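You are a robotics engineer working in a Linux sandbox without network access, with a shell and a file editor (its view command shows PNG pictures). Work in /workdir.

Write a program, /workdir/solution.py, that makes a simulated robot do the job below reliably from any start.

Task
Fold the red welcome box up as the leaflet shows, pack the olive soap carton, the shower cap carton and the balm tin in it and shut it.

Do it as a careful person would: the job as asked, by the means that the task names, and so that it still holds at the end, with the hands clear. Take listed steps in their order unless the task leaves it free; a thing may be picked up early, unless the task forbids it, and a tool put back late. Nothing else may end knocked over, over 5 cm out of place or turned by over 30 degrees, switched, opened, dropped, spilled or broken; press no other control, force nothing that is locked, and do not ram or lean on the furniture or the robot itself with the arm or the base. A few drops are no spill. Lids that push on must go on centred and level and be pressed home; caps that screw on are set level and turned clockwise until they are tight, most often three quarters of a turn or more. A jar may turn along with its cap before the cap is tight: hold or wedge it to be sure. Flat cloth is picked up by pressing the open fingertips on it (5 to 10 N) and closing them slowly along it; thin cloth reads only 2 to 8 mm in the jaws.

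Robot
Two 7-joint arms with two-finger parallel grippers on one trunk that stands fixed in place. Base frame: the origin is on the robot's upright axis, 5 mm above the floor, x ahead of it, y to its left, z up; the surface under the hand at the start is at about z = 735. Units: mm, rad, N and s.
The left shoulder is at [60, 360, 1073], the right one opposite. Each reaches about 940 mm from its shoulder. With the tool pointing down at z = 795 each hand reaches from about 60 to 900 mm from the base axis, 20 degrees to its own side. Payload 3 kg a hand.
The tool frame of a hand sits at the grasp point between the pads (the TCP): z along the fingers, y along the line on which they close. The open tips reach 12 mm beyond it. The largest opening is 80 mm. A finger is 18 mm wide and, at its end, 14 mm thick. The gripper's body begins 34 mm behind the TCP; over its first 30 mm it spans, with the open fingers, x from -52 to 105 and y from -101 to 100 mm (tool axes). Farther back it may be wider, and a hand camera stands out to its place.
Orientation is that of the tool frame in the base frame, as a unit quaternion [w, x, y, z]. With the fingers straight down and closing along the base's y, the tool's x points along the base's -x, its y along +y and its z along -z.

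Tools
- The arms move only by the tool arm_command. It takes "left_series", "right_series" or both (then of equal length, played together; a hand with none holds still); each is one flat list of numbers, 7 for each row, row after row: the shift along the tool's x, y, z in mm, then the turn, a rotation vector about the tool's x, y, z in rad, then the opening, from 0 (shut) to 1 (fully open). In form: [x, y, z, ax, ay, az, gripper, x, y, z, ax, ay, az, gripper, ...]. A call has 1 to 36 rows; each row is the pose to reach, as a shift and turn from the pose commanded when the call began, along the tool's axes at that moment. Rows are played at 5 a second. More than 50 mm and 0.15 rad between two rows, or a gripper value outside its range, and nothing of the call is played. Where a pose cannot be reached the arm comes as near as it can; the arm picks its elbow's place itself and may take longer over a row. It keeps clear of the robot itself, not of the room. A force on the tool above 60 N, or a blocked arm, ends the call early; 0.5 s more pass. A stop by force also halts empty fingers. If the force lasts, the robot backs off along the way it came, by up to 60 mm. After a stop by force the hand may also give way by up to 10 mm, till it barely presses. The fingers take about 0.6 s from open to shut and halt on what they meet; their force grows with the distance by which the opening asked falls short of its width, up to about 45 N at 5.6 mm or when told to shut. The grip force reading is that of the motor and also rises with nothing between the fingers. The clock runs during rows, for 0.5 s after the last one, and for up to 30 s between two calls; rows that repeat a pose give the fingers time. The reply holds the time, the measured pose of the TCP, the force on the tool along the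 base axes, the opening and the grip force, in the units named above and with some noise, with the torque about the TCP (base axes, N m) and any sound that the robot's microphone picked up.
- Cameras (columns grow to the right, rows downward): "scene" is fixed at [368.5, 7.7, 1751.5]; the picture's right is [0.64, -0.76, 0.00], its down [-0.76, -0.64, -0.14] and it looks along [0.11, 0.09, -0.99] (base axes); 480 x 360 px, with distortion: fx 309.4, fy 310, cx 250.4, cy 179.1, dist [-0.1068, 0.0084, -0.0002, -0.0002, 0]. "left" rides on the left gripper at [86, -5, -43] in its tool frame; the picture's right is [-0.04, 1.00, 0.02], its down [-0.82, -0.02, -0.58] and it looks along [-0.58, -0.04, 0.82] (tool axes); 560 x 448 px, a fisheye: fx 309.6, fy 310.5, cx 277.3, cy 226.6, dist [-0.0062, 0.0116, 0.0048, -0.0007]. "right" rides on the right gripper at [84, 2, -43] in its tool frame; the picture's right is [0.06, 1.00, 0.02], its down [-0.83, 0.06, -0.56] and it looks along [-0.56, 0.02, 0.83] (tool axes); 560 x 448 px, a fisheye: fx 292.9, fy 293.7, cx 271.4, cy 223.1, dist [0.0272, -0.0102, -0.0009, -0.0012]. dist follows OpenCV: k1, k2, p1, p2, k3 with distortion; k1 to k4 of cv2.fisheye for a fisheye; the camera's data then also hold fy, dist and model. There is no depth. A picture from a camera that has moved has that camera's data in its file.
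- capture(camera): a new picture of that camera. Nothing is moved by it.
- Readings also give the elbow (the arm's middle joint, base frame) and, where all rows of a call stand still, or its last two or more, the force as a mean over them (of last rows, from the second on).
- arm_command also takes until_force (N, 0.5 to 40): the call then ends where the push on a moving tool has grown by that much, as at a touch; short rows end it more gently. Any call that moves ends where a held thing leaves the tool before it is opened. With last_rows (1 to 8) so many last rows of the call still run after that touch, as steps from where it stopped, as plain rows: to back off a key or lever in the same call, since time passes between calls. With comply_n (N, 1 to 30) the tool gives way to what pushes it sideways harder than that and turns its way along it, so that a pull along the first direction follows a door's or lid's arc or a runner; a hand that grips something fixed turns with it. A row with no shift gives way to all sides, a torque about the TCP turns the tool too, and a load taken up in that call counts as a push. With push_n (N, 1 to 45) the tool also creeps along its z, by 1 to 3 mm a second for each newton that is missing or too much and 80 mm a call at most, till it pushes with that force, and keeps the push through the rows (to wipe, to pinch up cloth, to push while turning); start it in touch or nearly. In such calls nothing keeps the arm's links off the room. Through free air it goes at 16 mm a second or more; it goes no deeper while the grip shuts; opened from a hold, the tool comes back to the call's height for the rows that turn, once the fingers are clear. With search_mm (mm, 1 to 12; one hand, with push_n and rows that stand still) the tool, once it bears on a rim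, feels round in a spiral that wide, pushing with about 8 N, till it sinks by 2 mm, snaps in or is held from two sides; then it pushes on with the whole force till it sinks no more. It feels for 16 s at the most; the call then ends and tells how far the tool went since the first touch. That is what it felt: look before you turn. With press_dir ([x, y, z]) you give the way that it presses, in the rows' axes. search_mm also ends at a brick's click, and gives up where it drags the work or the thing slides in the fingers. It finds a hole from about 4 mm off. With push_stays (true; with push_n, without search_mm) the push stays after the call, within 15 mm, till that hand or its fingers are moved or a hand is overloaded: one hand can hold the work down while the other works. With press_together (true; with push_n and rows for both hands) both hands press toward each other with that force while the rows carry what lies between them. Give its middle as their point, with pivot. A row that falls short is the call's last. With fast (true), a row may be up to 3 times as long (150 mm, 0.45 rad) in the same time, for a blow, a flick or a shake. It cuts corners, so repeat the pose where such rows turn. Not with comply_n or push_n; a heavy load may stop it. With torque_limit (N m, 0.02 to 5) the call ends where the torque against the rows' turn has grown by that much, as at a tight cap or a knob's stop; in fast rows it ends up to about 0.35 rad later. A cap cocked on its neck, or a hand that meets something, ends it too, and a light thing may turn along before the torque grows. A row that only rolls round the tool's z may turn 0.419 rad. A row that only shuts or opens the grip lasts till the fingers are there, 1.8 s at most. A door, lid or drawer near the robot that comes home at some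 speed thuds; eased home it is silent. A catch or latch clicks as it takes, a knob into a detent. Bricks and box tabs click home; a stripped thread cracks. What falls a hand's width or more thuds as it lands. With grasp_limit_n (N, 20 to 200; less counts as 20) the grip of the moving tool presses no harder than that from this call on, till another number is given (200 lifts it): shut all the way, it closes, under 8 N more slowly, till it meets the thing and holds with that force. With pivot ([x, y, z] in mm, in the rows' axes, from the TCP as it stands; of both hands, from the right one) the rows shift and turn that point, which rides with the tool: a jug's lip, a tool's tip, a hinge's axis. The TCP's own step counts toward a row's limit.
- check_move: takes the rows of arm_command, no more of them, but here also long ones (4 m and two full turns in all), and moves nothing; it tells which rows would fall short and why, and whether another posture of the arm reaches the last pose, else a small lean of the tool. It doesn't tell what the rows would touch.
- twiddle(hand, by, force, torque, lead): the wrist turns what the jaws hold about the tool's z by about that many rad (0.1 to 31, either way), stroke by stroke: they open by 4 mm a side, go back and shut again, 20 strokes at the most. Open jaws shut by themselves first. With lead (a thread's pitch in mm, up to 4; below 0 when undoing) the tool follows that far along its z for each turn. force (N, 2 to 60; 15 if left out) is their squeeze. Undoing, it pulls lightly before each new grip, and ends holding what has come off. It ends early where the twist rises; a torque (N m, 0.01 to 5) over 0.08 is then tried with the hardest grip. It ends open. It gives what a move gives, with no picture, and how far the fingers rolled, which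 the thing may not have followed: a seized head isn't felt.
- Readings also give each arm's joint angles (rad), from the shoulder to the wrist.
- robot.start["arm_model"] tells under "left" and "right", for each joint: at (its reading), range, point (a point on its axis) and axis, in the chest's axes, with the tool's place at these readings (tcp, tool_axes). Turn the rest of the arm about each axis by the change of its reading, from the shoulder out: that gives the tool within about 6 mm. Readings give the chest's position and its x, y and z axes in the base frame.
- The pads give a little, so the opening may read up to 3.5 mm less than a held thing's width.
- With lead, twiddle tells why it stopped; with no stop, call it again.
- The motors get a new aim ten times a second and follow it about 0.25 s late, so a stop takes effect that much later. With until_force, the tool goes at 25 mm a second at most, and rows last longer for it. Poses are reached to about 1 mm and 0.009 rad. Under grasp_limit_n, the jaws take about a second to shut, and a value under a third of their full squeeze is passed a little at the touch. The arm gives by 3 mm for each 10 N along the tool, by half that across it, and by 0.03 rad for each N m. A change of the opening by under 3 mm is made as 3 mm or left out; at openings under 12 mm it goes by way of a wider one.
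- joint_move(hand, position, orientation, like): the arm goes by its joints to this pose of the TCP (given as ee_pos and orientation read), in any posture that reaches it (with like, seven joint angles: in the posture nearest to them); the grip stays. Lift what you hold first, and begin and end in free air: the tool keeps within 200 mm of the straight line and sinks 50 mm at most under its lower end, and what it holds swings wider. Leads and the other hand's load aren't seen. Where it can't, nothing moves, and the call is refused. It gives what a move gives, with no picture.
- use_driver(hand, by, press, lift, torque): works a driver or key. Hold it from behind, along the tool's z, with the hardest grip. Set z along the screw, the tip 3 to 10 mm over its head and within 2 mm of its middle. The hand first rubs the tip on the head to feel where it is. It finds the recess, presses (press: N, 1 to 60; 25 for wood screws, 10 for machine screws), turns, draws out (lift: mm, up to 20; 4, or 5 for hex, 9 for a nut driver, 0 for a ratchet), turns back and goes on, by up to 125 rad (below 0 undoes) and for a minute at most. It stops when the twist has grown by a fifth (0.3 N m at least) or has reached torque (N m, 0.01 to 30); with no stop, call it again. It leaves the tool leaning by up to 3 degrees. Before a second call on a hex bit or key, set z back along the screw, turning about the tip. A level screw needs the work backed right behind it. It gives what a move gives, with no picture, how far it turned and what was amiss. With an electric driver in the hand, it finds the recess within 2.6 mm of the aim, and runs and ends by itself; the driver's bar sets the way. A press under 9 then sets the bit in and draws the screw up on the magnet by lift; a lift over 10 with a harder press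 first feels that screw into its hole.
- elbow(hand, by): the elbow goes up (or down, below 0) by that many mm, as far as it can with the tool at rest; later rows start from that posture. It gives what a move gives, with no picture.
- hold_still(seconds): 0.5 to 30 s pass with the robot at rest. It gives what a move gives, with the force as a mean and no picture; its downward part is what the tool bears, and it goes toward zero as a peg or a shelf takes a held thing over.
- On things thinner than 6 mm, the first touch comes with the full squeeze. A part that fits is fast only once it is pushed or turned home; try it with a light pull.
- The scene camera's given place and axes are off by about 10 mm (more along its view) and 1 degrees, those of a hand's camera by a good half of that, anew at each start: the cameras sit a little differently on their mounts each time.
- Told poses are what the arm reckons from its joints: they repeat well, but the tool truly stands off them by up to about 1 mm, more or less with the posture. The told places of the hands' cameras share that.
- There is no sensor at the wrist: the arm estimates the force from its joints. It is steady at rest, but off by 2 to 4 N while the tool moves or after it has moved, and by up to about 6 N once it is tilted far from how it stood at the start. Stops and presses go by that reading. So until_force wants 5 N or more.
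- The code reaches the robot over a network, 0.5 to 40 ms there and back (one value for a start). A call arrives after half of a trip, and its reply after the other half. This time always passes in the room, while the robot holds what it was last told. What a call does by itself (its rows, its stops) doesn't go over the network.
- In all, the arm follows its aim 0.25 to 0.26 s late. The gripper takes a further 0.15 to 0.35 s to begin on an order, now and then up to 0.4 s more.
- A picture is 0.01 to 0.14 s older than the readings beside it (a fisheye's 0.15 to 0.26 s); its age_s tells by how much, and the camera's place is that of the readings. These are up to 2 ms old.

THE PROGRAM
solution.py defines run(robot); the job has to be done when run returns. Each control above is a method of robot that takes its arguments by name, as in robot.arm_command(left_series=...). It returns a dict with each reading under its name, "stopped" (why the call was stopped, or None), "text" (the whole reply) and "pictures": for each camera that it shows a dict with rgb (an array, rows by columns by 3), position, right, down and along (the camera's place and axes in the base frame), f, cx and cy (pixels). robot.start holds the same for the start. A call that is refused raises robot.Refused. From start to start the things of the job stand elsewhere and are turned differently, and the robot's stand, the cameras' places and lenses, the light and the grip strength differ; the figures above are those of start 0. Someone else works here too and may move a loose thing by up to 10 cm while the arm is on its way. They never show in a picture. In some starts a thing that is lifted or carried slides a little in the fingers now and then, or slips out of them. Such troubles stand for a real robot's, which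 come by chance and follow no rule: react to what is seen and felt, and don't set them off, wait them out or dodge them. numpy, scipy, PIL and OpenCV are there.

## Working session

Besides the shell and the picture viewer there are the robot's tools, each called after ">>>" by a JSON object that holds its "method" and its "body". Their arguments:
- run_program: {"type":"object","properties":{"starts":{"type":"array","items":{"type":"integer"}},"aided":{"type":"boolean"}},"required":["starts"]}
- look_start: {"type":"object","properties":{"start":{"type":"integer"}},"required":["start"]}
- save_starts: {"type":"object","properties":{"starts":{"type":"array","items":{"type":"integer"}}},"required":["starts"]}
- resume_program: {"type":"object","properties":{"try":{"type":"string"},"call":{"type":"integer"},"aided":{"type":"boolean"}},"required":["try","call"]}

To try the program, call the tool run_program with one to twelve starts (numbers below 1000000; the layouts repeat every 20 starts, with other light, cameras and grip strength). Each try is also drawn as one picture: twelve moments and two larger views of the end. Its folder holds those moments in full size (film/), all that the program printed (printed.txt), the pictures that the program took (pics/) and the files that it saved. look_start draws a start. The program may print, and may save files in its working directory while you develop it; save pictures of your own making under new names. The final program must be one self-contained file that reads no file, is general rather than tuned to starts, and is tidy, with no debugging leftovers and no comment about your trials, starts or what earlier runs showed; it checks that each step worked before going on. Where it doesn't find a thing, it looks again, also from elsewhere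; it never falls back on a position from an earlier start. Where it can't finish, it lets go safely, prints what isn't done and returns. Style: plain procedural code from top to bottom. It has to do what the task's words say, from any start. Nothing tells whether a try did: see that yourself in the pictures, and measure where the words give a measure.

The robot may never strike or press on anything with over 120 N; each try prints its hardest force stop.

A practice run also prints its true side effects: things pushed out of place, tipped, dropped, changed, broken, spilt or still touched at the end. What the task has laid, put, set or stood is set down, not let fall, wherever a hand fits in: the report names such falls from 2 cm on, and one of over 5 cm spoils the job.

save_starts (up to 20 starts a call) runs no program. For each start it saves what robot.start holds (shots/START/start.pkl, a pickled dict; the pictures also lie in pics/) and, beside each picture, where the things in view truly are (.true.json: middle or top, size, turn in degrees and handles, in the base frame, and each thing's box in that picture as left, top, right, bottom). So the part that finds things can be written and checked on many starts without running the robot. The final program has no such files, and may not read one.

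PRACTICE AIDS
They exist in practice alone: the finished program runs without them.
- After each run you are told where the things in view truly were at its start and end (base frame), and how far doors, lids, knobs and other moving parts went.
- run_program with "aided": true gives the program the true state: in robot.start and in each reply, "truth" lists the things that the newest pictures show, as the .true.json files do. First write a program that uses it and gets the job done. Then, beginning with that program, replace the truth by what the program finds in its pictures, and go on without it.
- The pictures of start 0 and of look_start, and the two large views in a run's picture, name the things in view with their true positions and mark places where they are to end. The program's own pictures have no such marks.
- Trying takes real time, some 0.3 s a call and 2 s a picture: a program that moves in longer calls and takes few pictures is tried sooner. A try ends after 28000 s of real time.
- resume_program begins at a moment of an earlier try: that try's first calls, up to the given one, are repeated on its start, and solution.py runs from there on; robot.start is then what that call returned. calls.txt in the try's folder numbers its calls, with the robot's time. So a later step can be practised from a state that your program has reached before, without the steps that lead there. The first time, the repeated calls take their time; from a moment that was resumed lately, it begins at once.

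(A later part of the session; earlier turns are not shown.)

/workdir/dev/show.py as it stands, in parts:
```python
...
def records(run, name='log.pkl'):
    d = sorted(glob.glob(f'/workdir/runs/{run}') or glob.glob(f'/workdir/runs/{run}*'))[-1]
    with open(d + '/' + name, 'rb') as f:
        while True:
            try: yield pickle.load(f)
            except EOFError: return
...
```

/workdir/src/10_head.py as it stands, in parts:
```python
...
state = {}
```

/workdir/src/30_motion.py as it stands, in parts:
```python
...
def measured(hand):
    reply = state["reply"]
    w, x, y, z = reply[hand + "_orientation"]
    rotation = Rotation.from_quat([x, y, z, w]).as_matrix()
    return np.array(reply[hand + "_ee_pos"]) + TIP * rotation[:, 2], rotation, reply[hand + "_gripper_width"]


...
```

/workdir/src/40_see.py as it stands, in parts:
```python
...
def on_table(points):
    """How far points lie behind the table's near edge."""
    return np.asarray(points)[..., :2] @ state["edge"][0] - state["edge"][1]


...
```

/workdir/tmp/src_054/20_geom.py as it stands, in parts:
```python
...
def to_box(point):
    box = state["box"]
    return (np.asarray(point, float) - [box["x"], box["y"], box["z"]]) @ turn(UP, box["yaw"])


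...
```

>>> {"method": "run_program", "body": {"starts": [207,214,215,216,217,219]}}

```text
start 207: the program ran to its end; ended at 854 s after 388 calls; force stops 0; side effects: none; picture: runs/075_start207/film.png
truly, at the start (base frame, mm): red welcome box middle [574.0, 186.0, 736.0], turned 154.0 degrees; olive soap carton middle [487.0, -168.0, 748.0], turned -112.0 degrees; red welcome box inside top [573.0, 184.0, 738.0], turned 154.0 degrees; shower cap carton middle [396.0, -194.0, 748.0], turned 30.0 degrees; balm tin middle [559.0, -169.0, 748.0], turned -10.0 degrees; red welcome box front wall middle [614.0, 269.0, 736.0], turned to -0.0 degrees (shut 90.0, open 0.0); red welcome box wall top middle [626.0, 295.0, 736.0], turned to -0.0 degrees (shut 90.0, open 0.0); red welcome box right front ear middle [513.0, 318.0, 736.0], turned to -0.0 degrees (shut 90.0, open 0.0); red welcome box right side middle [473.0, 234.0, 736.0], turned to -0.0 degrees (shut 90.0, open 0.0); red welcome box inner wall middle [638.0, 321.0, 736.0], turned to -0.0 degrees (shut 90.0, open 0.0); red welcome box left front ear middle [715.0, 221.0, 736.0], turned to -0.0 degrees (shut 90.0, open 0.0); red welcome box left side middle [675.0, 138.0, 736.0], turned to -0.0 degrees (shut 90.0, open 0.0); red welcome box back wall middle [534.0, 103.0, 736.0], turned to -0.0 degrees (shut 90.0, open 0.0); toiletries tray middle [473.0, -184.0, 741.0], turned -98.0 degrees; red welcome box right back ear middle [433.0, 151.0, 736.0], turned to 0.0 degrees (shut 90.0, open 0.0); red welcome box left back ear middle [635.0, 55.0, 736.0], turned to 0.0 degrees (shut 90.0, open 0.0)
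truly, at the end (base frame, mm): shower cap carton middle [470.0, 61.0, 747.0], turned 81.0 degrees; red welcome box wall top middle [511.0, -12.0, 787.0], turned to 89.2 degrees (shut 90.0, open 0.0); red welcome box left lid wing middle [441.0, 68.0, 768.0], turned to 90.3 degrees (shut 90.0, open 0.0); red welcome box back wall middle [532.0, 118.0, 762.0], turned to 87.5 degrees (shut 90.0, open 0.0); red welcome box left side middle [435.0, 65.0, 762.0], turned to 89.3 degrees (shut 90.0, open 0.0); red welcome box right lid wing middle [603.0, 42.0, 768.0], turned to 89.9 degrees (shut 90.0, open 0.0); red welcome box lid flap middle [512.0, -4.0, 766.0], turned to 87.2 degrees (shut 90.0, open 0.0); red welcome box front wall middle [511.0, -15.0, 762.0], turned to 89.4 degrees (shut 90.0, open 0.0); red welcome box lid middle [522.0, 58.0, 787.0], turned to 92.4 degrees (shut 90.0, open 0.0); red welcome box inner wall middle [512.0, -8.0, 762.0], turned to 90.0 degrees (shut 90.0, open 0.0); red welcome box right side middle [607.0, 37.0, 762.0], turned to 90.2 degrees (shut 90.0, open 0.0); toiletries tray middle [474.0, -183.0, 741.0], turned -98.0 degrees; box leaflet middle [811.0, 10.0, 867.0], turned -113.0 degrees; yellow t-shirt middle [786.0, 466.0, 763.0], its own corners (two of the hem, then the upper outer ends) [[727.0, 495.0, 736.0], [740.0, 404.0, 736.0], [765.0, 372.0, 736.0], [757.0, 555.0, 736.0]], the middle of its top edge [880.0, 428.0, 737.0], 20% lying open
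truly, parts that move: red welcome box front wall turns from 90 (shut) to 0 (open) degrees: -0 at the start, -0 to 91.4 on the way, 89.4 at the end; red welcome box wall top turns from 90 (shut) to 0 (open) degrees: -0 at the start, -0.3 to 98.2 on the way, 89.2 at the end; red welcome box right front ear turns from 90 (shut) to 0 (open) degrees: -0 at the start, -11.3 to 151.2 on the way, 89.6 at the end; red welcome box right side turns from 90 (shut) to 0 (open) degrees: -0 at the start, -0 to 140 on the way, 90.2 at the end; red welcome box inner wall turns from 90 (shut) to 0 (open) degrees: -0 at the start, -0 to 107.4 on the way, 90 at the end; red welcome box left front ear turns from 90 (shut) to 0 (open) degrees: -0 at the start, -13.3 to 150.4 on the way, 89.6 at the end; red welcome box left side turns from 90 (shut) to 0 (open) degrees: -0 at the start, -0 to 141 on the way, 89.3 at the end; red welcome box back wall turns from 90 (shut) to 0 (open) degrees: -0 at the start, -0.4 to 90.6 on the way, 87.5 at the end

start 214: the program ran to its end; ended at 866 s after 391 calls; force stops 0; side effects: none; picture: runs/075_start214/film.png
truly, at the start (base frame, mm): red welcome box middle [589.0, 214.0, 735.0], turned 15.0 degrees; olive soap carton middle [486.0, -213.0, 748.0], turned -138.0 degrees; red welcome box inside top [588.0, 215.0, 737.0], turned 15.0 degrees; shower cap carton middle [558.0, -147.0, 747.0], turned -138.0 degrees; balm tin middle [596.0, -80.0, 747.0], turned -62.0 degrees; red welcome box left side middle [480.0, 184.0, 735.0], turned to -0.0 degrees (shut 90.0, open 0.0); red welcome box left front ear middle [505.0, 95.0, 735.0], turned to -0.0 degrees (shut 90.0, open 0.0); fire extinguisher middle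 [724.0, -420.0, 899.0], turned 173.0 degrees; red welcome box left back ear middle [457.0, 273.0, 735.0], turned to 0.0 degrees (shut 90.0, open 0.0); red welcome box front wall middle [613.0, 124.0, 735.0], turned to -0.0 degrees (shut 90.0, open 0.0); toiletries tray middle [546.0, -157.0, 740.0], turned -38.0 degrees; red welcome box wall top middle [620.0, 97.0, 735.0], turned to -0.0 degrees (shut 90.0, open 0.0); red welcome box back wall middle [565.0, 303.0, 735.0], turned to -0.0 degrees (shut 90.0, open 0.0); red welcome box inner wall middle [628.0, 69.0, 735.0], turned to -0.0 degrees (shut 90.0, open 0.0); red welcome box left lid wing middle [444.0, 363.0, 735.0], turned to 0.0 degrees (shut 90.0, open 0.0); red welcome box right side middle [697.0, 243.0, 735.0], turned to -0.0 degrees (shut 90.0, open 0.0)
truly, at the end (base frame, mm): red welcome box right back ear middle [599.0, 140.0, 761.0], turned to 89.5 degrees (shut 90.0, open 0.0); red welcome box left lid wing middle [461.0, 76.0, 767.0], turned to 90.3 degrees (shut 90.0, open 0.0); red welcome box right lid wing middle [625.0, 82.0, 767.0], turned to 90.0 degrees (shut 90.0, open 0.0); red welcome box left side middle [457.0, 72.0, 761.0], turned to 89.3 degrees (shut 90.0, open 0.0); red welcome box wall top middle [546.0, 11.0, 786.0], turned to 89.1 degrees (shut 90.0, open 0.0); red welcome box right side middle [630.0, 78.0, 761.0], turned to 90.0 degrees (shut 90.0, open 0.0); red welcome box back wall middle [541.0, 142.0, 761.0], turned to 87.5 degrees (shut 90.0, open 0.0); red welcome box lid middle [543.0, 82.0, 786.0], turned to 92.4 degrees (shut 90.0, open 0.0); red welcome box lid flap middle [545.0, 19.0, 765.0], turned to 87.1 degrees (shut 90.0, open 0.0); red welcome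 box front wall middle [546.0, 8.0, 761.0], turned to 89.4 degrees (shut 90.0, open 0.0); red welcome box inner wall middle [546.0, 15.0, 761.0], turned to 90.3 degrees (shut 90.0, open 0.0); toiletries tray middle [546.0, -157.0, 740.0], turned -38.0 degrees; box leaflet middle [936.0, 21.0, 866.0], turned -104.0 degrees
truly, parts that move: red welcome box left side turns from 90 (shut) to 0 (open) degrees: -0 at the start, -0 to 140.2 on the way, 89.3 at the end; red welcome box left front ear turns from 90 (shut) to 0 (open) degrees: -0 at the start, -11.7 to 151 on the way, 89.6 at the end; red welcome box left back ear turns from 90 (shut) to 0 (open) degrees: 0 at the start, -11.7 to 152.3 on the way, 89.4 at the end; red welcome box front wall turns from 90 (shut) to 0 (open) degrees: -0 at the start, -0 to 91.4 on the way, 89.4 at the end; red welcome box wall top turns from 90 (shut) to 0 (open) degrees: -0 at the start, -0.3 to 98.2 on the way, 89.1 at the end; red welcome box back wall turns from 90 (shut) to 0 (open) degrees: -0 at the start, -0.7 to 90.5 on the way, 87.5 at the end; red welcome box inner wall turns from 90 (shut) to 0 (open) degrees: -0 at the start, -0 to 109.2 on the way, 90.3 at the end; red welcome box left lid wing turns from 90 (shut) to 0 (open) degrees: 0 at the start, 0 to 154.6 on the way, 90.3 at the end

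start 215: the program ran to its end; ended at 851 s after 395 calls; force stops 0; side effects: none; picture: runs/075_start215/film.png
truly, at the start (base frame, mm): red welcome box middle [671.0, 201.0, 732.0], turned 120.0 degrees; olive soap carton middle [601.0, -223.0, 744.0], turned 107.0 degrees; red welcome box inside top [670.0, 200.0, 733.0], turned 120.0 degrees; shower cap carton middle [521.0, -228.0, 743.0], turned 121.0 degrees; balm tin middle [660.0, -186.0, 744.0], turned 142.0 degrees; red welcome box right back ear middle [535.0, 251.0, 732.0], turned to 0.0 degrees (shut 90.0, open 0.0); red welcome box right lid wing middle [463.0, 196.0, 732.0], turned to 0.0 degrees (shut 90.0, open 0.0); toiletries tray middle [604.0, -207.0, 736.0], turned -78.0 degrees; red welcome box back wall middle [591.0, 154.0, 732.0], turned to -0.0 degrees (shut 90.0, open 0.0); red welcome box right side middle [614.0, 298.0, 732.0], turned to 0.0 degrees (shut 90.0, open 0.0); red welcome box lid middle [517.0, 110.0, 732.0], turned to -0.0 degrees (shut 90.0, open 0.0); red welcome box lid flap middle [446.0, 68.0, 732.0], turned to 0.0 degrees (shut 90.0, open 0.0); red welcome box right front ear middle [694.0, 345.0, 732.0], turned to -0.0 degrees (shut 90.0, open 0.0); red welcome box left lid wing middle [565.0, 22.0, 732.0], turned to 0.0 degrees (shut 90.0, open 0.0); red welcome box left back ear middle [649.0, 58.0, 732.0], turned to 0.0 degrees (shut 90.0, open 0.0); red welcome box front wall middle [751.0, 248.0, 732.0], turned to -0.0 degrees (shut 90.0, open 0.0)
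truly, at the end (base frame, mm): red welcome box middle [557.0, 41.0, 732.0], turned 1.0 degrees; red welcome box right back ear middle [614.0, 105.0, 757.0], turned to 89.4 degrees (shut 90.0, open 0.0); red welcome box left lid wing middle [475.0, 44.0, 764.0], turned to 89.1 degrees (shut 90.0, open 0.0); red welcome box left side middle [470.0, 39.0, 757.0], turned to 89.3 degrees (shut 90.0, open 0.0); red welcome box wall top middle [558.0, -23.0, 783.0], turned to 88.9 degrees (shut 90.0, open 0.0); red welcome box right lid wing middle [639.0, 46.0, 764.0], turned to 88.4 degrees (shut 90.0, open 0.0); red welcome box right side middle [643.0, 42.0, 757.0], turned to 89.7 degrees (shut 90.0, open 0.0); red welcome box back wall middle [556.0, 108.0, 757.0], turned to 87.5 degrees (shut 90.0, open 0.0); red welcome box lid middle [557.0, 48.0, 783.0], turned to 92.4 degrees (shut 90.0, open 0.0); red welcome box lid flap middle [558.0, -14.0, 762.0], turned to 87.2 degrees (shut 90.0, open 0.0); red welcome box front wall middle [558.0, -26.0, 757.0], turned to 89.4 degrees (shut 90.0, open 0.0); red welcome box inner wall middle [558.0, -19.0, 758.0], turned to 90.3 degrees (shut 90.0, open 0.0); toiletries tray middle [605.0, -207.0, 736.0], turned -78.0 degrees; box leaflet middle [967.0, -61.0, 863.0], turned -95.0 degrees
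truly, parts that move: red welcome box right back ear turns from 90 (shut) to 0 (open) degrees: 0 at the start, -12.9 to 153.4 on the way, 89.4 at the end; red welcome box right lid wing turns from 90 (shut) to 0 (open) degrees: 0 at the start, 0 to 152.3 on the way, 88.4 at the end; red welcome box back wall turns from 90 (shut) to 0 (open) degrees: -0 at the start, -0.4 to 90.5 on the way, 87.5 at the end; red welcome box right side turns from 90 (shut) to 0 (open) degrees: 0 at the start, 0 to 140.8 on the way, 89.7 at the end; red welcome box lid turns from 90 (shut) to 0 (open) degrees: -0 at the start, -0.6 to 92.5 on the way, 92.4 at the end; red welcome box lid flap turns from 90 (shut) to 0 (open) degrees: 0 at the start, 0 to 116 on the way, 87.2 at the end; red welcome box right front ear turns from 90 (shut) to 0 (open) degrees: -0 at the start, -12.9 to 149.8 on the way, 89.6 at the end; red welcome box left lid wing turns from 90 (shut) to 0 (open) degrees: 0 at the start, 0 to 153.4 on the way, 89.1 at the end

start 216: the program ran to its end; ended at 180 s after 88 calls; force stops 0; side effects: none; picture: runs/075_start216/film.png
truly, at the start (base frame, mm): red welcome box middle [586.0, 183.0, 733.0], turned 28.0 degrees; olive soap carton middle [685.0, -223.0, 744.0], turned -76.0 degrees; red welcome box inside top [585.0, 185.0, 734.0], turned 28.0 degrees; shower cap carton middle [665.0, -144.0, 744.0], turned 71.0 degrees; balm tin middle [702.0, -39.0, 744.0], turned 177.0 degrees; red welcome box back wall middle [543.0, 265.0, 733.0], turned to -0.0 degrees (shut 90.0, open 0.0); red welcome box left back ear middle [444.0, 213.0, 733.0], turned to 0.0 degrees (shut 90.0, open 0.0); red welcome box left side middle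 [486.0, 131.0, 733.0], turned to -0.0 degrees (shut 90.0, open 0.0); red welcome box lid middle [503.0, 342.0, 733.0], turned to -0.0 degrees (shut 90.0, open 0.0); red welcome box left lid wing middle [412.0, 298.0, 733.0], turned to 0.0 degrees (shut 90.0, open 0.0); red welcome box front wall middle [628.0, 101.0, 733.0], turned to -0.0 degrees (shut 90.0, open 0.0); red welcome box left front ear middle [529.0, 49.0, 733.0], turned to -0.0 degrees (shut 90.0, open 0.0); red welcome box right back ear middle [643.0, 316.0, 733.0], turned to 0.0 degrees (shut 90.0, open 0.0); toiletries tray middle [691.0, -138.0, 737.0], turned -12.0 degrees; red welcome box right side middle [685.0, 235.0, 733.0], turned to -0.0 degrees (shut 90.0, open 0.0); red welcome box wall top middle [642.0, 76.0, 733.0], turned to -0.0 degrees (shut 90.0, open 0.0)
truly, at the end (base frame, mm): red welcome box middle [537.0, 214.0, 733.0], turned 54.0 degrees; olive soap carton middle [685.0, -223.0, 744.0], turned -76.0 degrees; red welcome box inside top [536.0, 215.0, 735.0], turned 54.0 degrees; shower cap carton middle [665.0, -144.0, 744.0], turned 71.0 degrees; balm tin middle [702.0, -39.0, 744.0], turned 177.0 degrees; red welcome box right back ear middle [515.0, 341.0, 758.0], turned to -0.9 degrees (shut 90.0, open 0.0); red welcome box right side middle [589.0, 287.0, 758.0], turned to 82.6 degrees (shut 90.0, open 0.0); red welcome box left back ear middle [397.0, 177.0, 733.0], turned to -0.0 degrees (shut 90.0, open 0.0); red welcome box left side middle [472.0, 123.0, 733.0], turned to 0.0 degrees (shut 90.0, open 0.0); red welcome box right lid wing middle [448.0, 403.0, 733.0], turned to 0.0 degrees (shut 90.0, open 0.0); red welcome box left front ear middle [547.0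, 70.0, 733.0], turned to 0.2 degrees (shut 90.0, open 0.0); red welcome box left lid wing middle [330.0, 239.0, 733.0], turned to -0.0 degrees (shut 90.0, open 0.0); red welcome box back wall middle [462.0, 268.0, 733.0], turned to 0.0 degrees (shut 90.0, open 0.0); red welcome box right front ear middle [665.0, 234.0, 758.0], turned to -0.9 degrees (shut 90.0, open 0.0); red welcome box lid middle [391.0, 319.0, 733.0], turned to -0.0 degrees (shut 90.0, open 0.0); red welcome box front wall middle [612.0, 161.0, 733.0], turned to 0.0 degrees (shut 90.0, open 0.0)
truly, parts that move: red welcome box back wall turns from 90 (shut) to 0 (open) degrees: -0 at the start, -0 to -0 on the way, 0 at the end; red welcome box left back ear turns from 90 (shut) to 0 (open) degrees: 0 at the start, 0 to 0 on the way, -0 at the end; red welcome box left side turns from 90 (shut) to 0 (open) degrees: -0 at the start, -0 to -0 on the way, 0 at the end; red welcome box lid turns from 90 (shut) to 0 (open) degrees: -0 at the start, -0 to -0 on the way, -0 at the end; red welcome box left lid wing turns from 90 (shut) to 0 (open) degrees: 0 at the start, 0 to 0 on the way, -0 at the end; red welcome box front wall turns from 90 (shut) to 0 (open) degrees: -0 at the start, -0 to -0 on the way, 0 at the end; red welcome box left front ear turns from 90 (shut) to 0 (open) degrees: -0 at the start, -0 to 0.2 on the way, 0.2 at the end; red welcome box right back ear turns from 90 (shut) to 0 (open) degrees: 0 at the start, -10.1 to 0 on the way, -0.9 at the end
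Trouble when trying to fold up the sides: the table was not felt before the card's edge
Not yet done: fold up the sides
Trouble when trying to fold up the sides: the table was not felt before the card's edge
Not yet done: fold up the sides
Trouble when trying to fold up the sides: the table was not felt before the card's edge
Not yet done: fold up the sides
Left undone: fold up the sides, fold in the ears, fold and lock the front wall, crease the back wall, fold the lid's flap, fold the lid's wings, stand the box on its base, pack the toiletries, shut the lid

start 217: the program ran to its end; ended at 860 s after 398 calls; force stops 0; side effects: none; picture: runs/075_start217/film.png
truly, at the start (base frame, mm): red welcome box middle [519.0, 93.0, 735.0], turned 27.0 degrees; olive soap carton middle [540.0, -169.0, 747.0], turned -122.0 degrees; red welcome box inside top [519.0, 94.0, 736.0], turned 27.0 degrees; shower cap carton middle [556.0, -250.0, 747.0], turned -154.0 degrees; balm tin middle [564.0, -320.0, 747.0], turned 75.0 degrees; toiletries tray middle [567.0, -232.0, 740.0], turned -173.0 degrees; red welcome box back wall middle [478.0, 175.0, 735.0], turned to -0.0 degrees (shut 90.0, open 0.0); red welcome box right side middle [619.0, 144.0, 735.0], turned to -0.0 degrees (shut 90.0, open 0.0); red welcome box front wall middle [561.0, 11.0, 735.0], turned to -0.0 degrees (shut 90.0, open 0.0); red welcome box left side middle [419.0, 42.0, 735.0], turned to -0.0 degrees (shut 90.0, open 0.0); red welcome box right back ear middle [578.0, 225.0, 735.0], turned to 0.0 degrees (shut 90.0, open 0.0); red welcome box wall top middle [574.0, -15.0, 735.0], turned to -0.0 degrees (shut 90.0, open 0.0); red welcome box right front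 ear middle [661.0, 61.0, 735.0], turned to -0.0 degrees (shut 90.0, open 0.0); red welcome box left back ear middle [378.0, 124.0, 735.0], turned to 0.0 degrees (shut 90.0, open 0.0); red welcome box inner wall middle [587.0, -41.0, 735.0], turned to 0.0 degrees (shut 90.0, open 0.0); red welcome box left front ear middle [461.0, -40.0, 735.0], turned to -0.0 degrees (shut 90.0, open 0.0)
truly, at the end (base frame, mm): red welcome box right back ear middle [601.0, 113.0, 760.0], turned to 89.5 degrees (shut 90.0, open 0.0); red welcome box left lid wing middle [462.0, 50.0, 767.0], turned to 89.6 degrees (shut 90.0, open 0.0); red welcome box right lid wing middle [626.0, 54.0, 767.0], turned to 90.1 degrees (shut 90.0, open 0.0); red welcome box left side middle [458.0, 46.0, 760.0], turned to 89.3 degrees (shut 90.0, open 0.0); red welcome box wall top middle [546.0, -15.0, 786.0], turned to 89.4 degrees (shut 90.0, open 0.0); red welcome box right side middle [631.0, 50.0, 760.0], turned to 90.2 degrees (shut 90.0, open 0.0); red welcome box back wall middle [543.0, 116.0, 760.0], turned to 87.5 degrees (shut 90.0, open 0.0); red welcome box lid middle [544.0, 55.0, 786.0], turned to 92.5 degrees (shut 90.0, open 0.0); red welcome box lid flap middle [546.0, -7.0, 765.0], turned to 87.1 degrees (shut 90.0, open 0.0); red welcome box front wall middle [546.0, -19.0, 760.0], turned to 89.4 degrees (shut 90.0, open 0.0); red welcome box inner wall middle [546.0, -11.0, 761.0], turned to 89.9 degrees (shut 90.0, open 0.0); box leaflet middle [842.0, -53.0, 866.0], turned -104.0 degrees; toiletries tray middle [569.0, -231.0, 740.0], turned -173.0 degrees; yellow t-shirt middle [806.0, 432.0, 761.0], its own corners (two of the hem, then the upper outer ends) [[746.0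, 458.0, 735.0], [762.0, 368.0, 735.0], [789.0, 337.0, 734.0], [774.0, 519.0, 734.0]], the middle of its top edge [902.0, 397.0, 735.0], 20% lying open
truly, parts that move: red welcome box back wall turns from 90 (shut) to 0 (open) degrees: -0 at the start, -0.6 to 90.5 on the way, 87.5 at the end; red welcome box right side turns from 90 (shut) to 0 (open) degrees: -0 at the start, -0 to 140.6 on the way, 90.2 at the end; red welcome box front wall turns from 90 (shut) to 0 (open) degrees: -0 at the start, -0 to 91.3 on the way, 89.4 at the end; red welcome box left side turns from 90 (shut) to 0 (open) degrees: -0 at the start, -0.1 to 139.7 on the way, 89.3 at the end; red welcome box right back ear turns from 90 (shut) to 0 (open) degrees: 0 at the start, -12.6 to 152.7 on the way, 89.5 at the end; red welcome box wall top turns from 90 (shut) to 0 (open) degrees: -0 at the start, -0.3 to 97.8 on the way, 89.4 at the end; red welcome box right front ear turns from 90 (shut) to 0 (open) degrees: -0 at the start, -12.6 to 153.2 on the way, 89.6 at the end; red welcome box left back ear turns from 90 (shut) to 0 (open) degrees: 0 at the start, -10.6 to 153.3 on the way, 89.4 at the end

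start 219: the program ran to its end; ended at 917 s after 413 calls; force stops 0; side effects: none; picture: runs/075_start219/film.png
truly, at the start (base frame, mm): red welcome box middle [542.0, 196.0, 750.0], turned 162.0 degrees; olive soap carton middle [581.0, -197.0, 763.0], turned 48.0 degrees; red welcome box inside top [541.0, 195.0, 751.0], turned 162.0 degrees; shower cap carton middle [511.0, -219.0, 761.0], turned 120.0 degrees; balm tin middle [673.0, -175.0, 762.0], turned -20.0 degrees; toiletries tray middle [587.0, -180.0, 754.0], turned -79.0 degrees; red welcome box lid flap middle [462.0, -53.0, 750.0], turned to 0.0 degrees (shut 90.0, open 0.0); red welcome box left lid wing middle [582.0, -8.0, 750.0], turned to 0.0 degrees (shut 90.0, open 0.0); red welcome box front wall middle [570.0, 284.0, 750.0], turned to -0.0 degrees (shut 90.0, open 0.0); red welcome box right side middle [435.0, 230.0, 750.0], turned to -0.0 degrees (shut 90.0, open 0.0); red welcome box back wall middle [514.0, 108.0, 750.0], turned to -0.0 degrees (shut 90.0, open 0.0); red welcome box wall top middle [578.0, 312.0, 750.0], turned to -0.0 degrees (shut 90.0, open 0.0); red welcome box left side middle [648.0, 162.0, 750.0], turned to -0.0 degrees (shut 90.0, open 0.0); red welcome box right front ear middle [463.0, 318.0, 750.0], turned to -0.0 degrees (shut 90.0, open 0.0); red welcome box lid middle [487.0, 25.0, 750.0], turned to -0.0 degrees (shut 90.0, open 0.0); red welcome box right back ear middle [407.0, 143.0, 750.0], turned to 0.0 degrees (shut 90.0, open 0.0)
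truly, at the end (base frame, mm): red welcome box middle [540.0, 49.0, 750.0], turned 1.0 degrees; red welcome box right back ear middle [597.0, 114.0, 775.0], turned to 89.5 degrees (shut 90.0, open 0.0); red welcome box left lid wing middle [458.0, 52.0, 782.0], turned to 89.8 degrees (shut 90.0, open 0.0); red welcome box left side middle [454.0, 47.0, 775.0], turned to 89.3 degrees (shut 90.0, open 0.0); red welcome box right lid wing middle [622.0, 55.0, 782.0], turned to 89.9 degrees (shut 90.0, open 0.0); red welcome box wall top middle [542.0, -14.0, 801.0], turned to 89.2 degrees (shut 90.0, open 0.0); red welcome box right side middle [627.0, 51.0, 775.0], turned to 90.5 degrees (shut 90.0, open 0.0); red welcome box back wall middle [539.0, 117.0, 775.0], turned to 87.5 degrees (shut 90.0, open 0.0); box leaflet middle [821.0, 153.0, 881.0], turned -89.0 degrees; red welcome box lid middle [540.0, 56.0, 801.0], turned to 92.5 degrees (shut 90.0, open 0.0); red welcome box lid flap middle [541.0, -6.0, 780.0], turned to 87.2 degrees (shut 90.0, open 0.0); red welcome box front wall middle [542.0, -18.0, 775.0], turned to 89.4 degrees (shut 90.0, open 0.0); red welcome box inner wall middle [542.0, -11.0, 776.0], turned to 90.0 degrees (shut 90.0, open 0.0); toiletries tray middle [587.0, -180.0, 754.0], turned -79.0 degrees; yellow t-shirt middle [688.0, 540.0, 776.0], its own corners (two of the hem, then the upper outer ends) [[623.0, 550.0, 750.0], [663.0, 467.0, 750.0], [697.0, 444.0, 749.0], [634.0, 616.0, 749.0]], the middle of its top edge [790.0, 533.0, 750.0], 20% lying open
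truly, parts that move: red welcome box lid flap turns from 90 (shut) to 0 (open) degrees: 0 at the start, -0.1 to 115 on the way, 87.2 at the end; red welcome box left lid wing turns from 90 (shut) to 0 (open) degrees: 0 at the start, 0 to 154.2 on the way, 89.8 at the end; red welcome box front wall turns from 90 (shut) to 0 (open) degrees: -0 at the start, -0 to 91.4 on the way, 89.4 at the end; red welcome box right side turns from 90 (shut) to 0 (open) degrees: -0 at the start, -0 to 140.7 on the way, 90.5 at the end; red welcome box back wall turns from 90 (shut) to 0 (open) degrees: -0 at the start, -0.3 to 90.5 on the way, 87.5 at the end; red welcome box wall top turns from 90 (shut) to 0 (open) degrees: -0 at the start, -0.3 to 97.4 on the way, 89.2 at the end; red welcome box left side turns from 90 (shut) to 0 (open) degrees: -0 at the start, -0 to 140.8 on the way, 89.3 at the end; red welcome box right front ear turns from 90 (shut) to 0 (open) degrees: -0 at the start, -12.7 to 152 on the way, 89.6 at the end
Not yet done: fold the lid's wings
```

```bash
cd /workdir && python3 dev/show.py 075_start216 14-88; cat runs/075_start216/log.txt | cut -c1-250 | head -30
```

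```text
== survey
14 t16
== lay_out
17 t22 L(142.5,96.1,170.3)F(0,0,-1)w80.2 R(-148.0,30.0,170.0)F(2,-1,-2)w80.2
18 t23
19 t24
22 t31 L(152.1,12.2,32.2)F(-1,2,-2)w0.0 R(-143.9,-119.3,31.6)F(-1,-2,-1)w0.0
23 t33 L(152.6,11.8,11.7)F(-1,2,-1) R(-143.7,-119.8,12.1)F(1,1,1)
24 t36 L(152.7,12.1,-0.6)F(-1,1,0) STOP 
25 t40 R(-143.6,-119.5,-0.7)F(3,-1,2) STOP 
26 t48 L(97.3,113.9,0.9)F(0,1,0) R(-99.1,-128.5,0.5)F(1,-2,0)
27 t49 L(101.1,119.5,4.8)F(0,1,-1) R(-101.1,-133.8,4.3)F(0,0,0)
28 t50 L(152.3,12.1,75.0)F(1,1,-1) R(-143.1,-119.7,74.5)F(1,-2,-2)
29 t57 L(147.9,74.8,170.4)F(0,0,-1)w80.2 R(-149.6,49.9,170.3)F(2,-1,0)w80.2
30 t58
31 t59
== fold_sides
34 t63 L(182.5,34.3,27.6)F(0,0,0)w71.8 R(-49.9,0.4,33.7)F(-1,0,-2)w50.2
35 t64 L(181.6,35.2,6.8)F(0,1,-2) R(-49.7,-0.4,13.3)F(0,1,0)
36 t66 R(-49.1,-0.1,4.0)F(0,2,2) STOP 
37 t68 R(-46.1,-0.4,3.7)F(-5,1,27)
38 t70 R(-46.0,-0.4,3.7)F(-2,0,26)
39 t72 L(181.6,35.5,-0.3)F(1,1,-1) r(-46.0,-0.4,3.7)F(-2,0,25) STOP 
40 t74 L(173.1,36.6,0.4)F(15,1,-1)w70.7 r(-47.2,-0.4,3.5)F(-8,1,27)
41 t77 L(167.4,36.3,24.2)F(9,1,-2) r(-47.3,-0.5,3.5)F(-8,0,27)
42 t82 L(97.7,34.7,13.4)F(6,0,5) r(-47.3,-0.5,3.5)F(-7,0,26)
43 t92 l(97.4,34.8,13.0)F(5,0,5) r(-47.2,-0.6,3.5)F(-7,0,26)
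44 t94 L(137.0,35.3,27.2)F(0,0,0)w71.8 r(-46.8,-0.5,3.5)F(-6,0,25)
45 t96 L(137.0,35.2,97.2)F(0,2,-3) r(-46.6,-0.6,3.5)F(-6,0,25)
46 t98 R(-50.2,0.2,78.2)F(0,-1,-3)
47 t100 L(49.9,0.7,32.5)F(0,-1,-1)w50.2 R(-181.8,-35.7,26.6)F(0,2,1)w71.8
48 t101 L(49.7,0.3,12.5)F(0,-1,1) R(-181.7,-35.5,6.7)F(0,0,0)
49 t103 L(51.0,-1.0,4.2)F(-1,-1,0) STOP 
50 t105 L(51.1,-1.7,3.7)F(-2,4,25)
51 t107 L(51.1,-1.8,3.7)F(-3,3,27)
52 t111 l(51.3,-1.8,3.7)F(-3,3,27) R(-181.6,-35.0,-10.4)F(1,0,1)
53 t113 l(51.3,-1.8,3.7)F(-3,3,26) R(-181.0,-35.2,-10.1)F(1,-1,0)w80.2
54 t116 l(51.4,-1.9,3.7)F(-2,2,25) R(-181.8,-35.0,200.0)F(1,1,1)
55 t118 L(51.3,-2.1,3.7)F(-1,0,25)w57.4
56 t122 L(59.6,0.1,187.2)F(1,0,-1)w57.8
57 t124 L(148.3,75.6,169.7)F(0,0,-1)w79.8 R(-149.8,49.8,169.8)F(0,0,0)
58 t125
== fold_sides+
61 t128 L(48.5,0.9,33.4)F(0,0,-1)w49.8 R(-181.9,-35.7,26.3)F(1,-1,0)w71.8
62 t130 L(48.8,0.4,13.1)F(0,1,-1) R(-181.4,-35.5,7.5)F(0,1,0)
63 t132 L(49.2,-0.0,4.1)F(0,1,0) STOP 
64 t134 L(49.5,-1.6,3.7)F(-3,3,24)w49.4
65 t135 L(49.5,-1.6,3.6)F(-4,4,27)
66 t139 l(49.6,-1.7,3.6)F(-4,4,27) R(-182.0,-35.1,-9.2)F(2,0,-2)
67 t140 l(49.6,-1.7,3.6)F(-4,4,27) R(-181.6,-35.2,-9.5)F(2,0,0)w80.2
68 t144 l(49.7,-1.8,3.6)F(-4,3,26) R(-181.7,-36.2,199.8)F(0,0,0)
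69 t145 L(49.7,-2.1,3.6)F(-2,1,26)w56.6
70 t149 L(58.0,-0.0,186.7)F(0,0,-2)
71 t151 L(148.6,75.8,170.4)F(-1,0,0)w80.2 R(-149.4,49.7,169.7)F(1,0,-1)
72 t152
== fold_sides++
75 t156 L(48.8,1.0,33.7)F(0,0,-1)w50.2 R(-181.4,-35.3,26.7)F(1,-1,-1)w71.8
76 t157 L(49.2,1.3,13.5)F(0,0,-1) R(-182.2,-35.4,7.3)F(1,-2,0)
77 t159 L(49.1,0.1,4.2)F(0,0,-1) STOP 
78 t161 L(49.7,-1.2,3.5)F(-3,4,26)
79 t163 L(49.8,-1.2,3.5)F(-2,3,25)
80 t166 l(49.8,-1.2,3.5)F(-2,3,25) R(-182.2,-34.5,-9.0)F(1,0,1)
81 t168 l(49.8,-1.3,3.5)F(-2,2,25) R(-182.4,-35.4,-9.6)F(1,0,1)w80.2
82 t171 l(49.8,-1.3,3.5)F(-2,4,28) R(-182.3,-34.9,199.4)F(1,1,0)
83 t173 L(49.8,-2.0,3.4)F(-3,2,27)w56.6
84 t177 L(59.3,0.8,186.3)F(0,-1,-3)w57.8
85 t179 L(147.6,75.9,169.2)F(-1,1,-2)w79.4 R(-149.3,49.5,169.7)F(1,-1,-1)
86 t180
# 0 survey
# survey 0.9729038854805726 {'side+': 0.0, 'side-': 0.0, 'front ear+': 0.0, 'front ear-': 0.0, 'back ear+': 0.0, 'back ear-': 0.0, 'front wall': 0.0, 'wall top': 0.0, 'inner wall': 0.0, 'back wall': 0.0, 'lid': 0.0, 'wing+': 0.0, 'wing-': 0.0, 'flap'
        0.22614822]), 'right': array([-0.03540095, -2.11536269, -7.26162611, -0.10413371, -0.41847976,
       -0.82183411])}
# 16 lay_out
# look lay_out wrong 0.000 share 0.90 0.89 x=586(+1,0) y=183(0,0) yaw=28(0,0)
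# place walls (np.float64(31.86534392292523), np.float64(542.0), np.float64(204.0), 55)
# push [([138.0, 12.0], True), ([-131.0, -113.0], True)] 27
# look lay_out wrong 0.000 share 0.91 0.91 x=540(+2,0) y=205(-1,0) yaw=54(+1,0)
# place walls (np.float64(31.86534392292523), np.float64(542.0), np.float64(204.0), 55)
# place walls (np.float64(31.86534392292523), np.float64(542.0), np.float64(204.0), 55)
# 33 fold_sides
# Traceback (most recent call last):
  File "solution.py", line 1558, in guarded
    return action()
  File "solution.py", line 906, in fold_sides
    fold_up(hand, holder, "side", 0, 149, 10)
    ~~~~~~~^^^^^^^^^^^^^^^^^^^^^^^^^^^^^^^^^^
  File "solution.py", line 896, in fold_up
    bite_edge(hand, fold, 30)
    ~~~~~~~~~^^^^^^^^^^^^^^^^
  File "solution.py", line 872, in bite_edge
    raise RuntimeError("the table was not felt before the card's edge")
RuntimeError: the table was not felt before the card's edge

# look fold_sides wrong 0.000 share 0.87 0.87 x=540(+1,0) y=209(-4,0) yaw=54(0,0) S+=85(0,0) S-=0(0,0)
# NoneType: None

# 60 fold_sides+
# Traceback (most recent call last):
```

View /workdir/runs/075_start216/film.png

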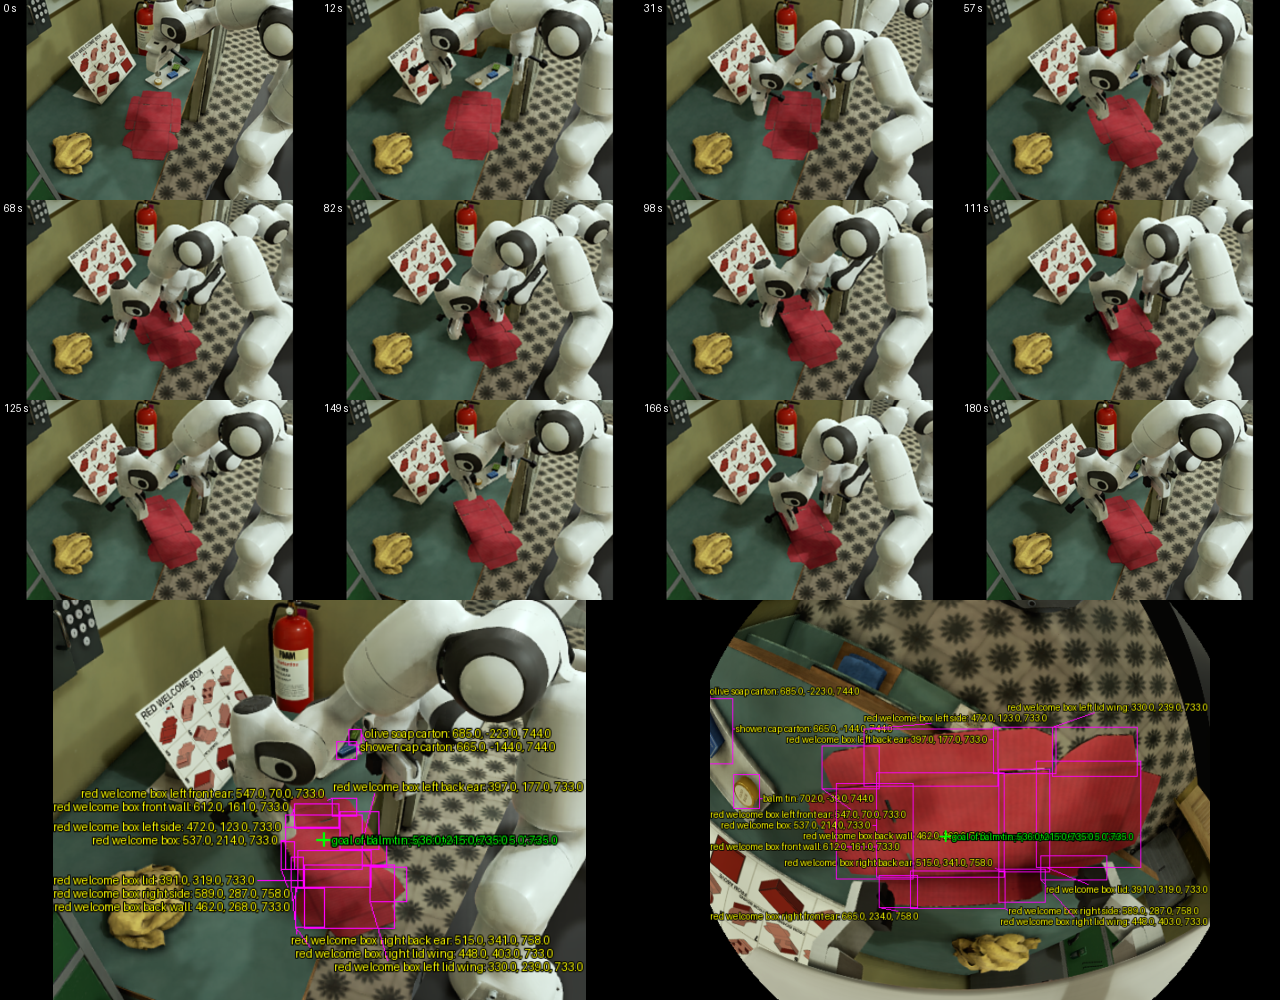

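```bash
cd /workdir && cat > dev/tz.py <<'E'
import sys,glob,os; sys.path.insert(0,'dev')
import show
from show import *
for d in sorted(sum([glob.glob(f'runs/{a}*') for a in sys.argv[1:]],[])):
    name=os.path.basename(d)
    if not os.path.exists(d+'/log.pkl'): continue
    marks=list(records(name,'marks.pkl'))
    st=marks[-1][2]; state['edge']=st['edge']
    out=[]
    for r in records(name):
        if r['call']!='arm_command' or r['kw'].get('until_force')!=6.0: continue
        if not r['tag'].startswith(('fold_sides','fold_wings','fold_front')): continue
        h='left' if 'left_series' in r['kw'] else 'right'; o='right' if h=='left' else 'left'
        state['reply']=r; state['box']=r['box']
        if measured(h)[2]<65: continue
        tip,R,w=measured(h)
        depth=max(on_table(tip+R@np.array([x,y*(w/2+13),0])) for x in (-8.5,8.5) for y in (-1,1))
        out.append(f"{r['tag'][5:6]}{h[0]} {to_box(tip)[2]:.1f}/{min(9,to_box(measured(o)[0])[2]):.1f} d{depth:.0f}")
    print(name[4:],' | '.join(out))
E
python3 dev/tz.py 070 072 074 075; python3 dev/show.py 075_start219 fold_wings | cut -c1-150; grep "look fold_w" runs/07[0245]*/log.txt | cut -c1-200 | sed 's/wrong 0.000//; s/x=.*tipped/t/'
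```

```text
== fold_wings
214 t510 L(169.8,232.9,26.7)F(2,1,0)w72.0 R(-44.6,197.7,32.4)F(-1,1,0)w49.0
215 t512 L(170.3,231.6,6.8)F(0,-2,0) R(-44.1,198.0,12.8)F(1,1,0)
216 t513 R(-44.4,198.0,4.5)F(0,0,1) STOP 
217 t515 R(-44.3,197.9,4.1)F(-9,-2,26)
218 t517 R(-44.3,197.9,4.1)F(-7,-2,25)
219 t518 L(170.4,231.6,3.7)F(0,1,0) r(-44.2,197.9,4.1)F(-6,-2,24) STOP 
220 t520 L(155.5,232.0,4.1)F(0,-1,1) r(-44.2,198.0,4.1)F(-7,-2,26)
221 t524 L(146.1,231.8,23.5)F(2,0,-1) r(-44.2,198.0,4.1)F(-6,-2,25)
222 t529 L(80.9,231.2,8.1)F(1,0,6) r(-44.2,198.0,4.1)F(-6,-2,24)
223 t535 l(80.9,231.2,8.0)F(1,0,6) r(-44.2,198.0,4.1)F(-6,-2,25)
224 t536 L(126.6,231.9,30.5)F(1,1,1) r(-44.1,198.1,4.1)F(-5,-2,24)
225 t538 L(126.7,231.6,101.0)F(1,1,-1) r(-44.1,198.0,4.1)F(-6,-2,25)
226 t540 R(-45.5,197.8,81.5)F(0,0,-2)
227 t543 L(44.8,196.7,32.7)F(2,2,0)w50.0 R(-170.2,161.3,27.2)F(-1,-1,0)w72.0
228 t544 L(43.6,196.3,12.7)F(2,0,1) R(-170.5,161.6,6.7)F(0,0,0)
229 t546 L(44.0,195.7,4.3)F(2,2,2) STOP 
230 t548 L(43.9,195.7,3.8)F(0,9,25)
231 t549 L(43.9,195.7,3.8)F(1,2,25)
232 t552 l(43.9,195.7,3.8)F(1,2,25) R(-170.5,162.0,-0.7)F(0,0,-1) STOP 
233 t554 l(43.9,195.7,3.8)F(1,1,25) R(-160.0,161.4,-0.5)F(-11,-1,2)w71.3
234 t557 l(44.0,195.7,3.8)F(2,1,25) R(-155.0,161.3,17.6)F(-10,0,-1)
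235 t562 l(44.0,195.7,3.8)F(2,1,25) R(-88.1,161.8,7.9)F(-11,-2,14)w72.4
236 t567 l(44.0,195.7,3.8)F(2,1,25) r(-88.0,161.9,7.8)F(-10,-1,14)
237 t569 l(44.0,195.7,3.8)F(1,2,26) R(-131.5,161.2,27.3)F(1,1,-1)
238 t571 l(44.0,195.7,3.8)F(1,2,25) R(-131.1,160.8,96.8)F(0,0,-1)
239 t572 L(43.4,197.5,83.4)F(1,2,0)
240 t574 L(148.4,176.7,195.4)F(-1,2,0)w79.9 R(-149.2,148.9,195.4)F(2,1,1)w79.9
241 t575
242 t577
243 t578
== fold_wings+
246 t583 L(169.9,232.8,26.9)F(0,1,1)w72.0 R(-43.8,195.9,33.1)F(0,0,0)w49.0
247 t584 L(170.0,232.6,7.4)F(1,1,2) R(-43.4,196.5,13.9)F(0,0,1)
248 t586 R(-44.3,196.7,4.5)F(0,0,0) STOP 
249 t588 R(-44.2,196.8,4.1)F(-10,-3,25)
250 t590 R(-44.2,196.8,4.2)F(-7,-2,26)
251 t592 L(169.6,232.4,-1.1)F(3,1,1) r(-44.2,196.8,4.2)F(-8,-2,26) STOP 
252 t594 L(159.0,233.2,-0.5)F(9,-1,1) r(-44.2,196.8,4.2)F(-7,-2,26)
253 t597 L(153.3,233.3,18.9)F(9,1,-1) r(-44.2,196.8,4.2)F(-8,-2,26)
254 t602 L(86.8,232.6,7.6)F(7,5,14) r(-44.2,196.8,4.2)F(-7,-2,25)
255 t607 l(86.7,232.6,7.4)F(7,4,15) r(-44.0,196.9,4.2)F(-7,-2,26)
256 t609 L(129.7,232.4,26.4)F(1,1,0) r(-44.0,196.9,4.2)F(-6,-1,26)
257 t611 L(129.8,232.7,96.4)F(1,-1,-1) r(-44.0,196.9,4.2)F(-7,-2,26)
258 t612 R(-45.6,196.1,81.7)F(0,1,-2)
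259 t615 L(148.1,175.9,195.5)F(0,1,0)w79.9 R(-149.8,149.9,195.1)F(1,0,0)w79.9
260 t621
261 t622
262 t624
runs/070_start105/log.txt:# look fold_wings  share 0.74 0.74 t=40(0,0) FL=66 W+=95(-3,0) W-=96(-3,0)
runs/070_start68/log.txt:# look fold_wings  share 0.81 0.81 t=39(0,0) FL=67(-1,0) W+=97(-5,0) W-=97(-5,0)
runs/070_start70/log.txt:# look fold_wings  share 0.73 0.73 t=38 FL=67(-1,0) W+=96(-3,0) W-=91(+1,0)
runs/070_start83/log.txt:# look fold_wings  share 0.71 0.71 t=39 FL=66(0,0) W+=96(-4,0) W-=94(-2,0)
runs/070_start84/log.txt:# look fold_wings  share 0.75 0.75 t=39 FL=67(0,0) W+=94(-2,0) W-=91(+1,0)
runs/070_start89/log.txt:# look fold_wings  share 0.80 0.79 t=39 FL=68(-1,0) W+=95(-3,0) W-=93(0,0)
runs/072_start112/log.txt:# look fold_wings  share 0.74 0.74 t=40(0,0) FL=66(0,0) W+=95(-3,0) W-=95(-3,0)
runs/072_start82/log.txt:# look fold_wings  share 0.75 0.75 t=40 FL=66(0,0) W+=95(-2,0) W-=94(-2,0)
runs/072_start91/log.txt:# look fold_wings  share 0.73 0.73 t=40(0,0) FL=66 W+=95(-3,0) W-=95(-2,0)
runs/072_start93/log.txt:# look fold_wings  share 0.81 0.80 t=39(0,0) FL=67(0,0) W+=95(-2,0) W-=94(-2,0)
runs/072_start98/log.txt:# look fold_wings  share 0.72 0.72 t=39(0,0) FL=65(+1,0) W+=93(-1,0) W-=92(+1,0)
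runs/074_start104/log.txt:# look fold_wings  share 0.75 0.75 t=39 FL=67(-1,0) W+=95(-2,0) W-=92(0,0)
runs/074_start125/log.txt:# look fold_wings  share 0.74 0.74 t=40 FL=66(0,0) W+=95(-3,0) W-=93(-1,0)
runs/074_start143/log.txt:# look fold_wings  share 0.68 0.68 t=39 FL=67(-1,0) W+=95(-3,0) W-=90(+2,0)
runs/074_start80/log.txt:# look fold_wings  share 0.78 0.78 t=39(0,0) FL=66 W+=95(-3,0) W-=94(-1,0)
runs/074_start81/log.txt:# look fold_wings  share 0.70 0.70 t=38 FL=67(-1,0) W+=96(-4,0) W-=91(+1,0)
runs/074_start86/log.txt:# look fold_wings  share 0.78 0.78 t=39 FL=66(0,0) W+=95(-3,0) W-=94(-2,0)
runs/075_start207/log.txt:# look fold_wings  share 0.73 0.73 t=39 FL=66(0,0) W+=95(-3,0) W-=95(-3,0)
runs/075_start214/log.txt:# look fold_wings  share 0.77 0.77 t=40(0,0) FL=66 W+=95(-2,0) W-=95(-3,0)
runs/075_start215/log.txt:# look fold_wings  share 0.75 0.75 t=40(0,0) FL=67(0,0) W+=95(-3,0) W-=97(-5,0)
runs/075_start217/log.txt:# look fold_wings  share 0.74 0.74 t=40(0,0) FL=66 W+=96(-3,0) W-=95(-3,0)
runs/075_start219/log.txt:# look fold_wings  share 0.76 0.82 t=39 FL=66(0,0) W+=2(+91,0) W-=92(0,0)
runs/075_start219/log.txt:# look fold_wings+  share 0.78 0.79 t=39(0,0) FL=66 W+=94(-2,0) W-=93(0,0)Traceback (most recent call last):
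  File "/workdir/dev/tz.py", line 17, in <module>
    depth=max(on_table(tip+R@np.array([x,y*(w/2+13),0])) for x in (-8.5,8.5) for y in (-1,1))
  File "/workdir/dev/tz.py", line 17, in <genexpr>
    depth=max(on_table(tip+R@np.array([x,y*(w/2+13),0])) for x in (-8.5,8.5) for y in (-1,1))
              ^^^^^^^^
NameError: name 'on_table' is not defined
```

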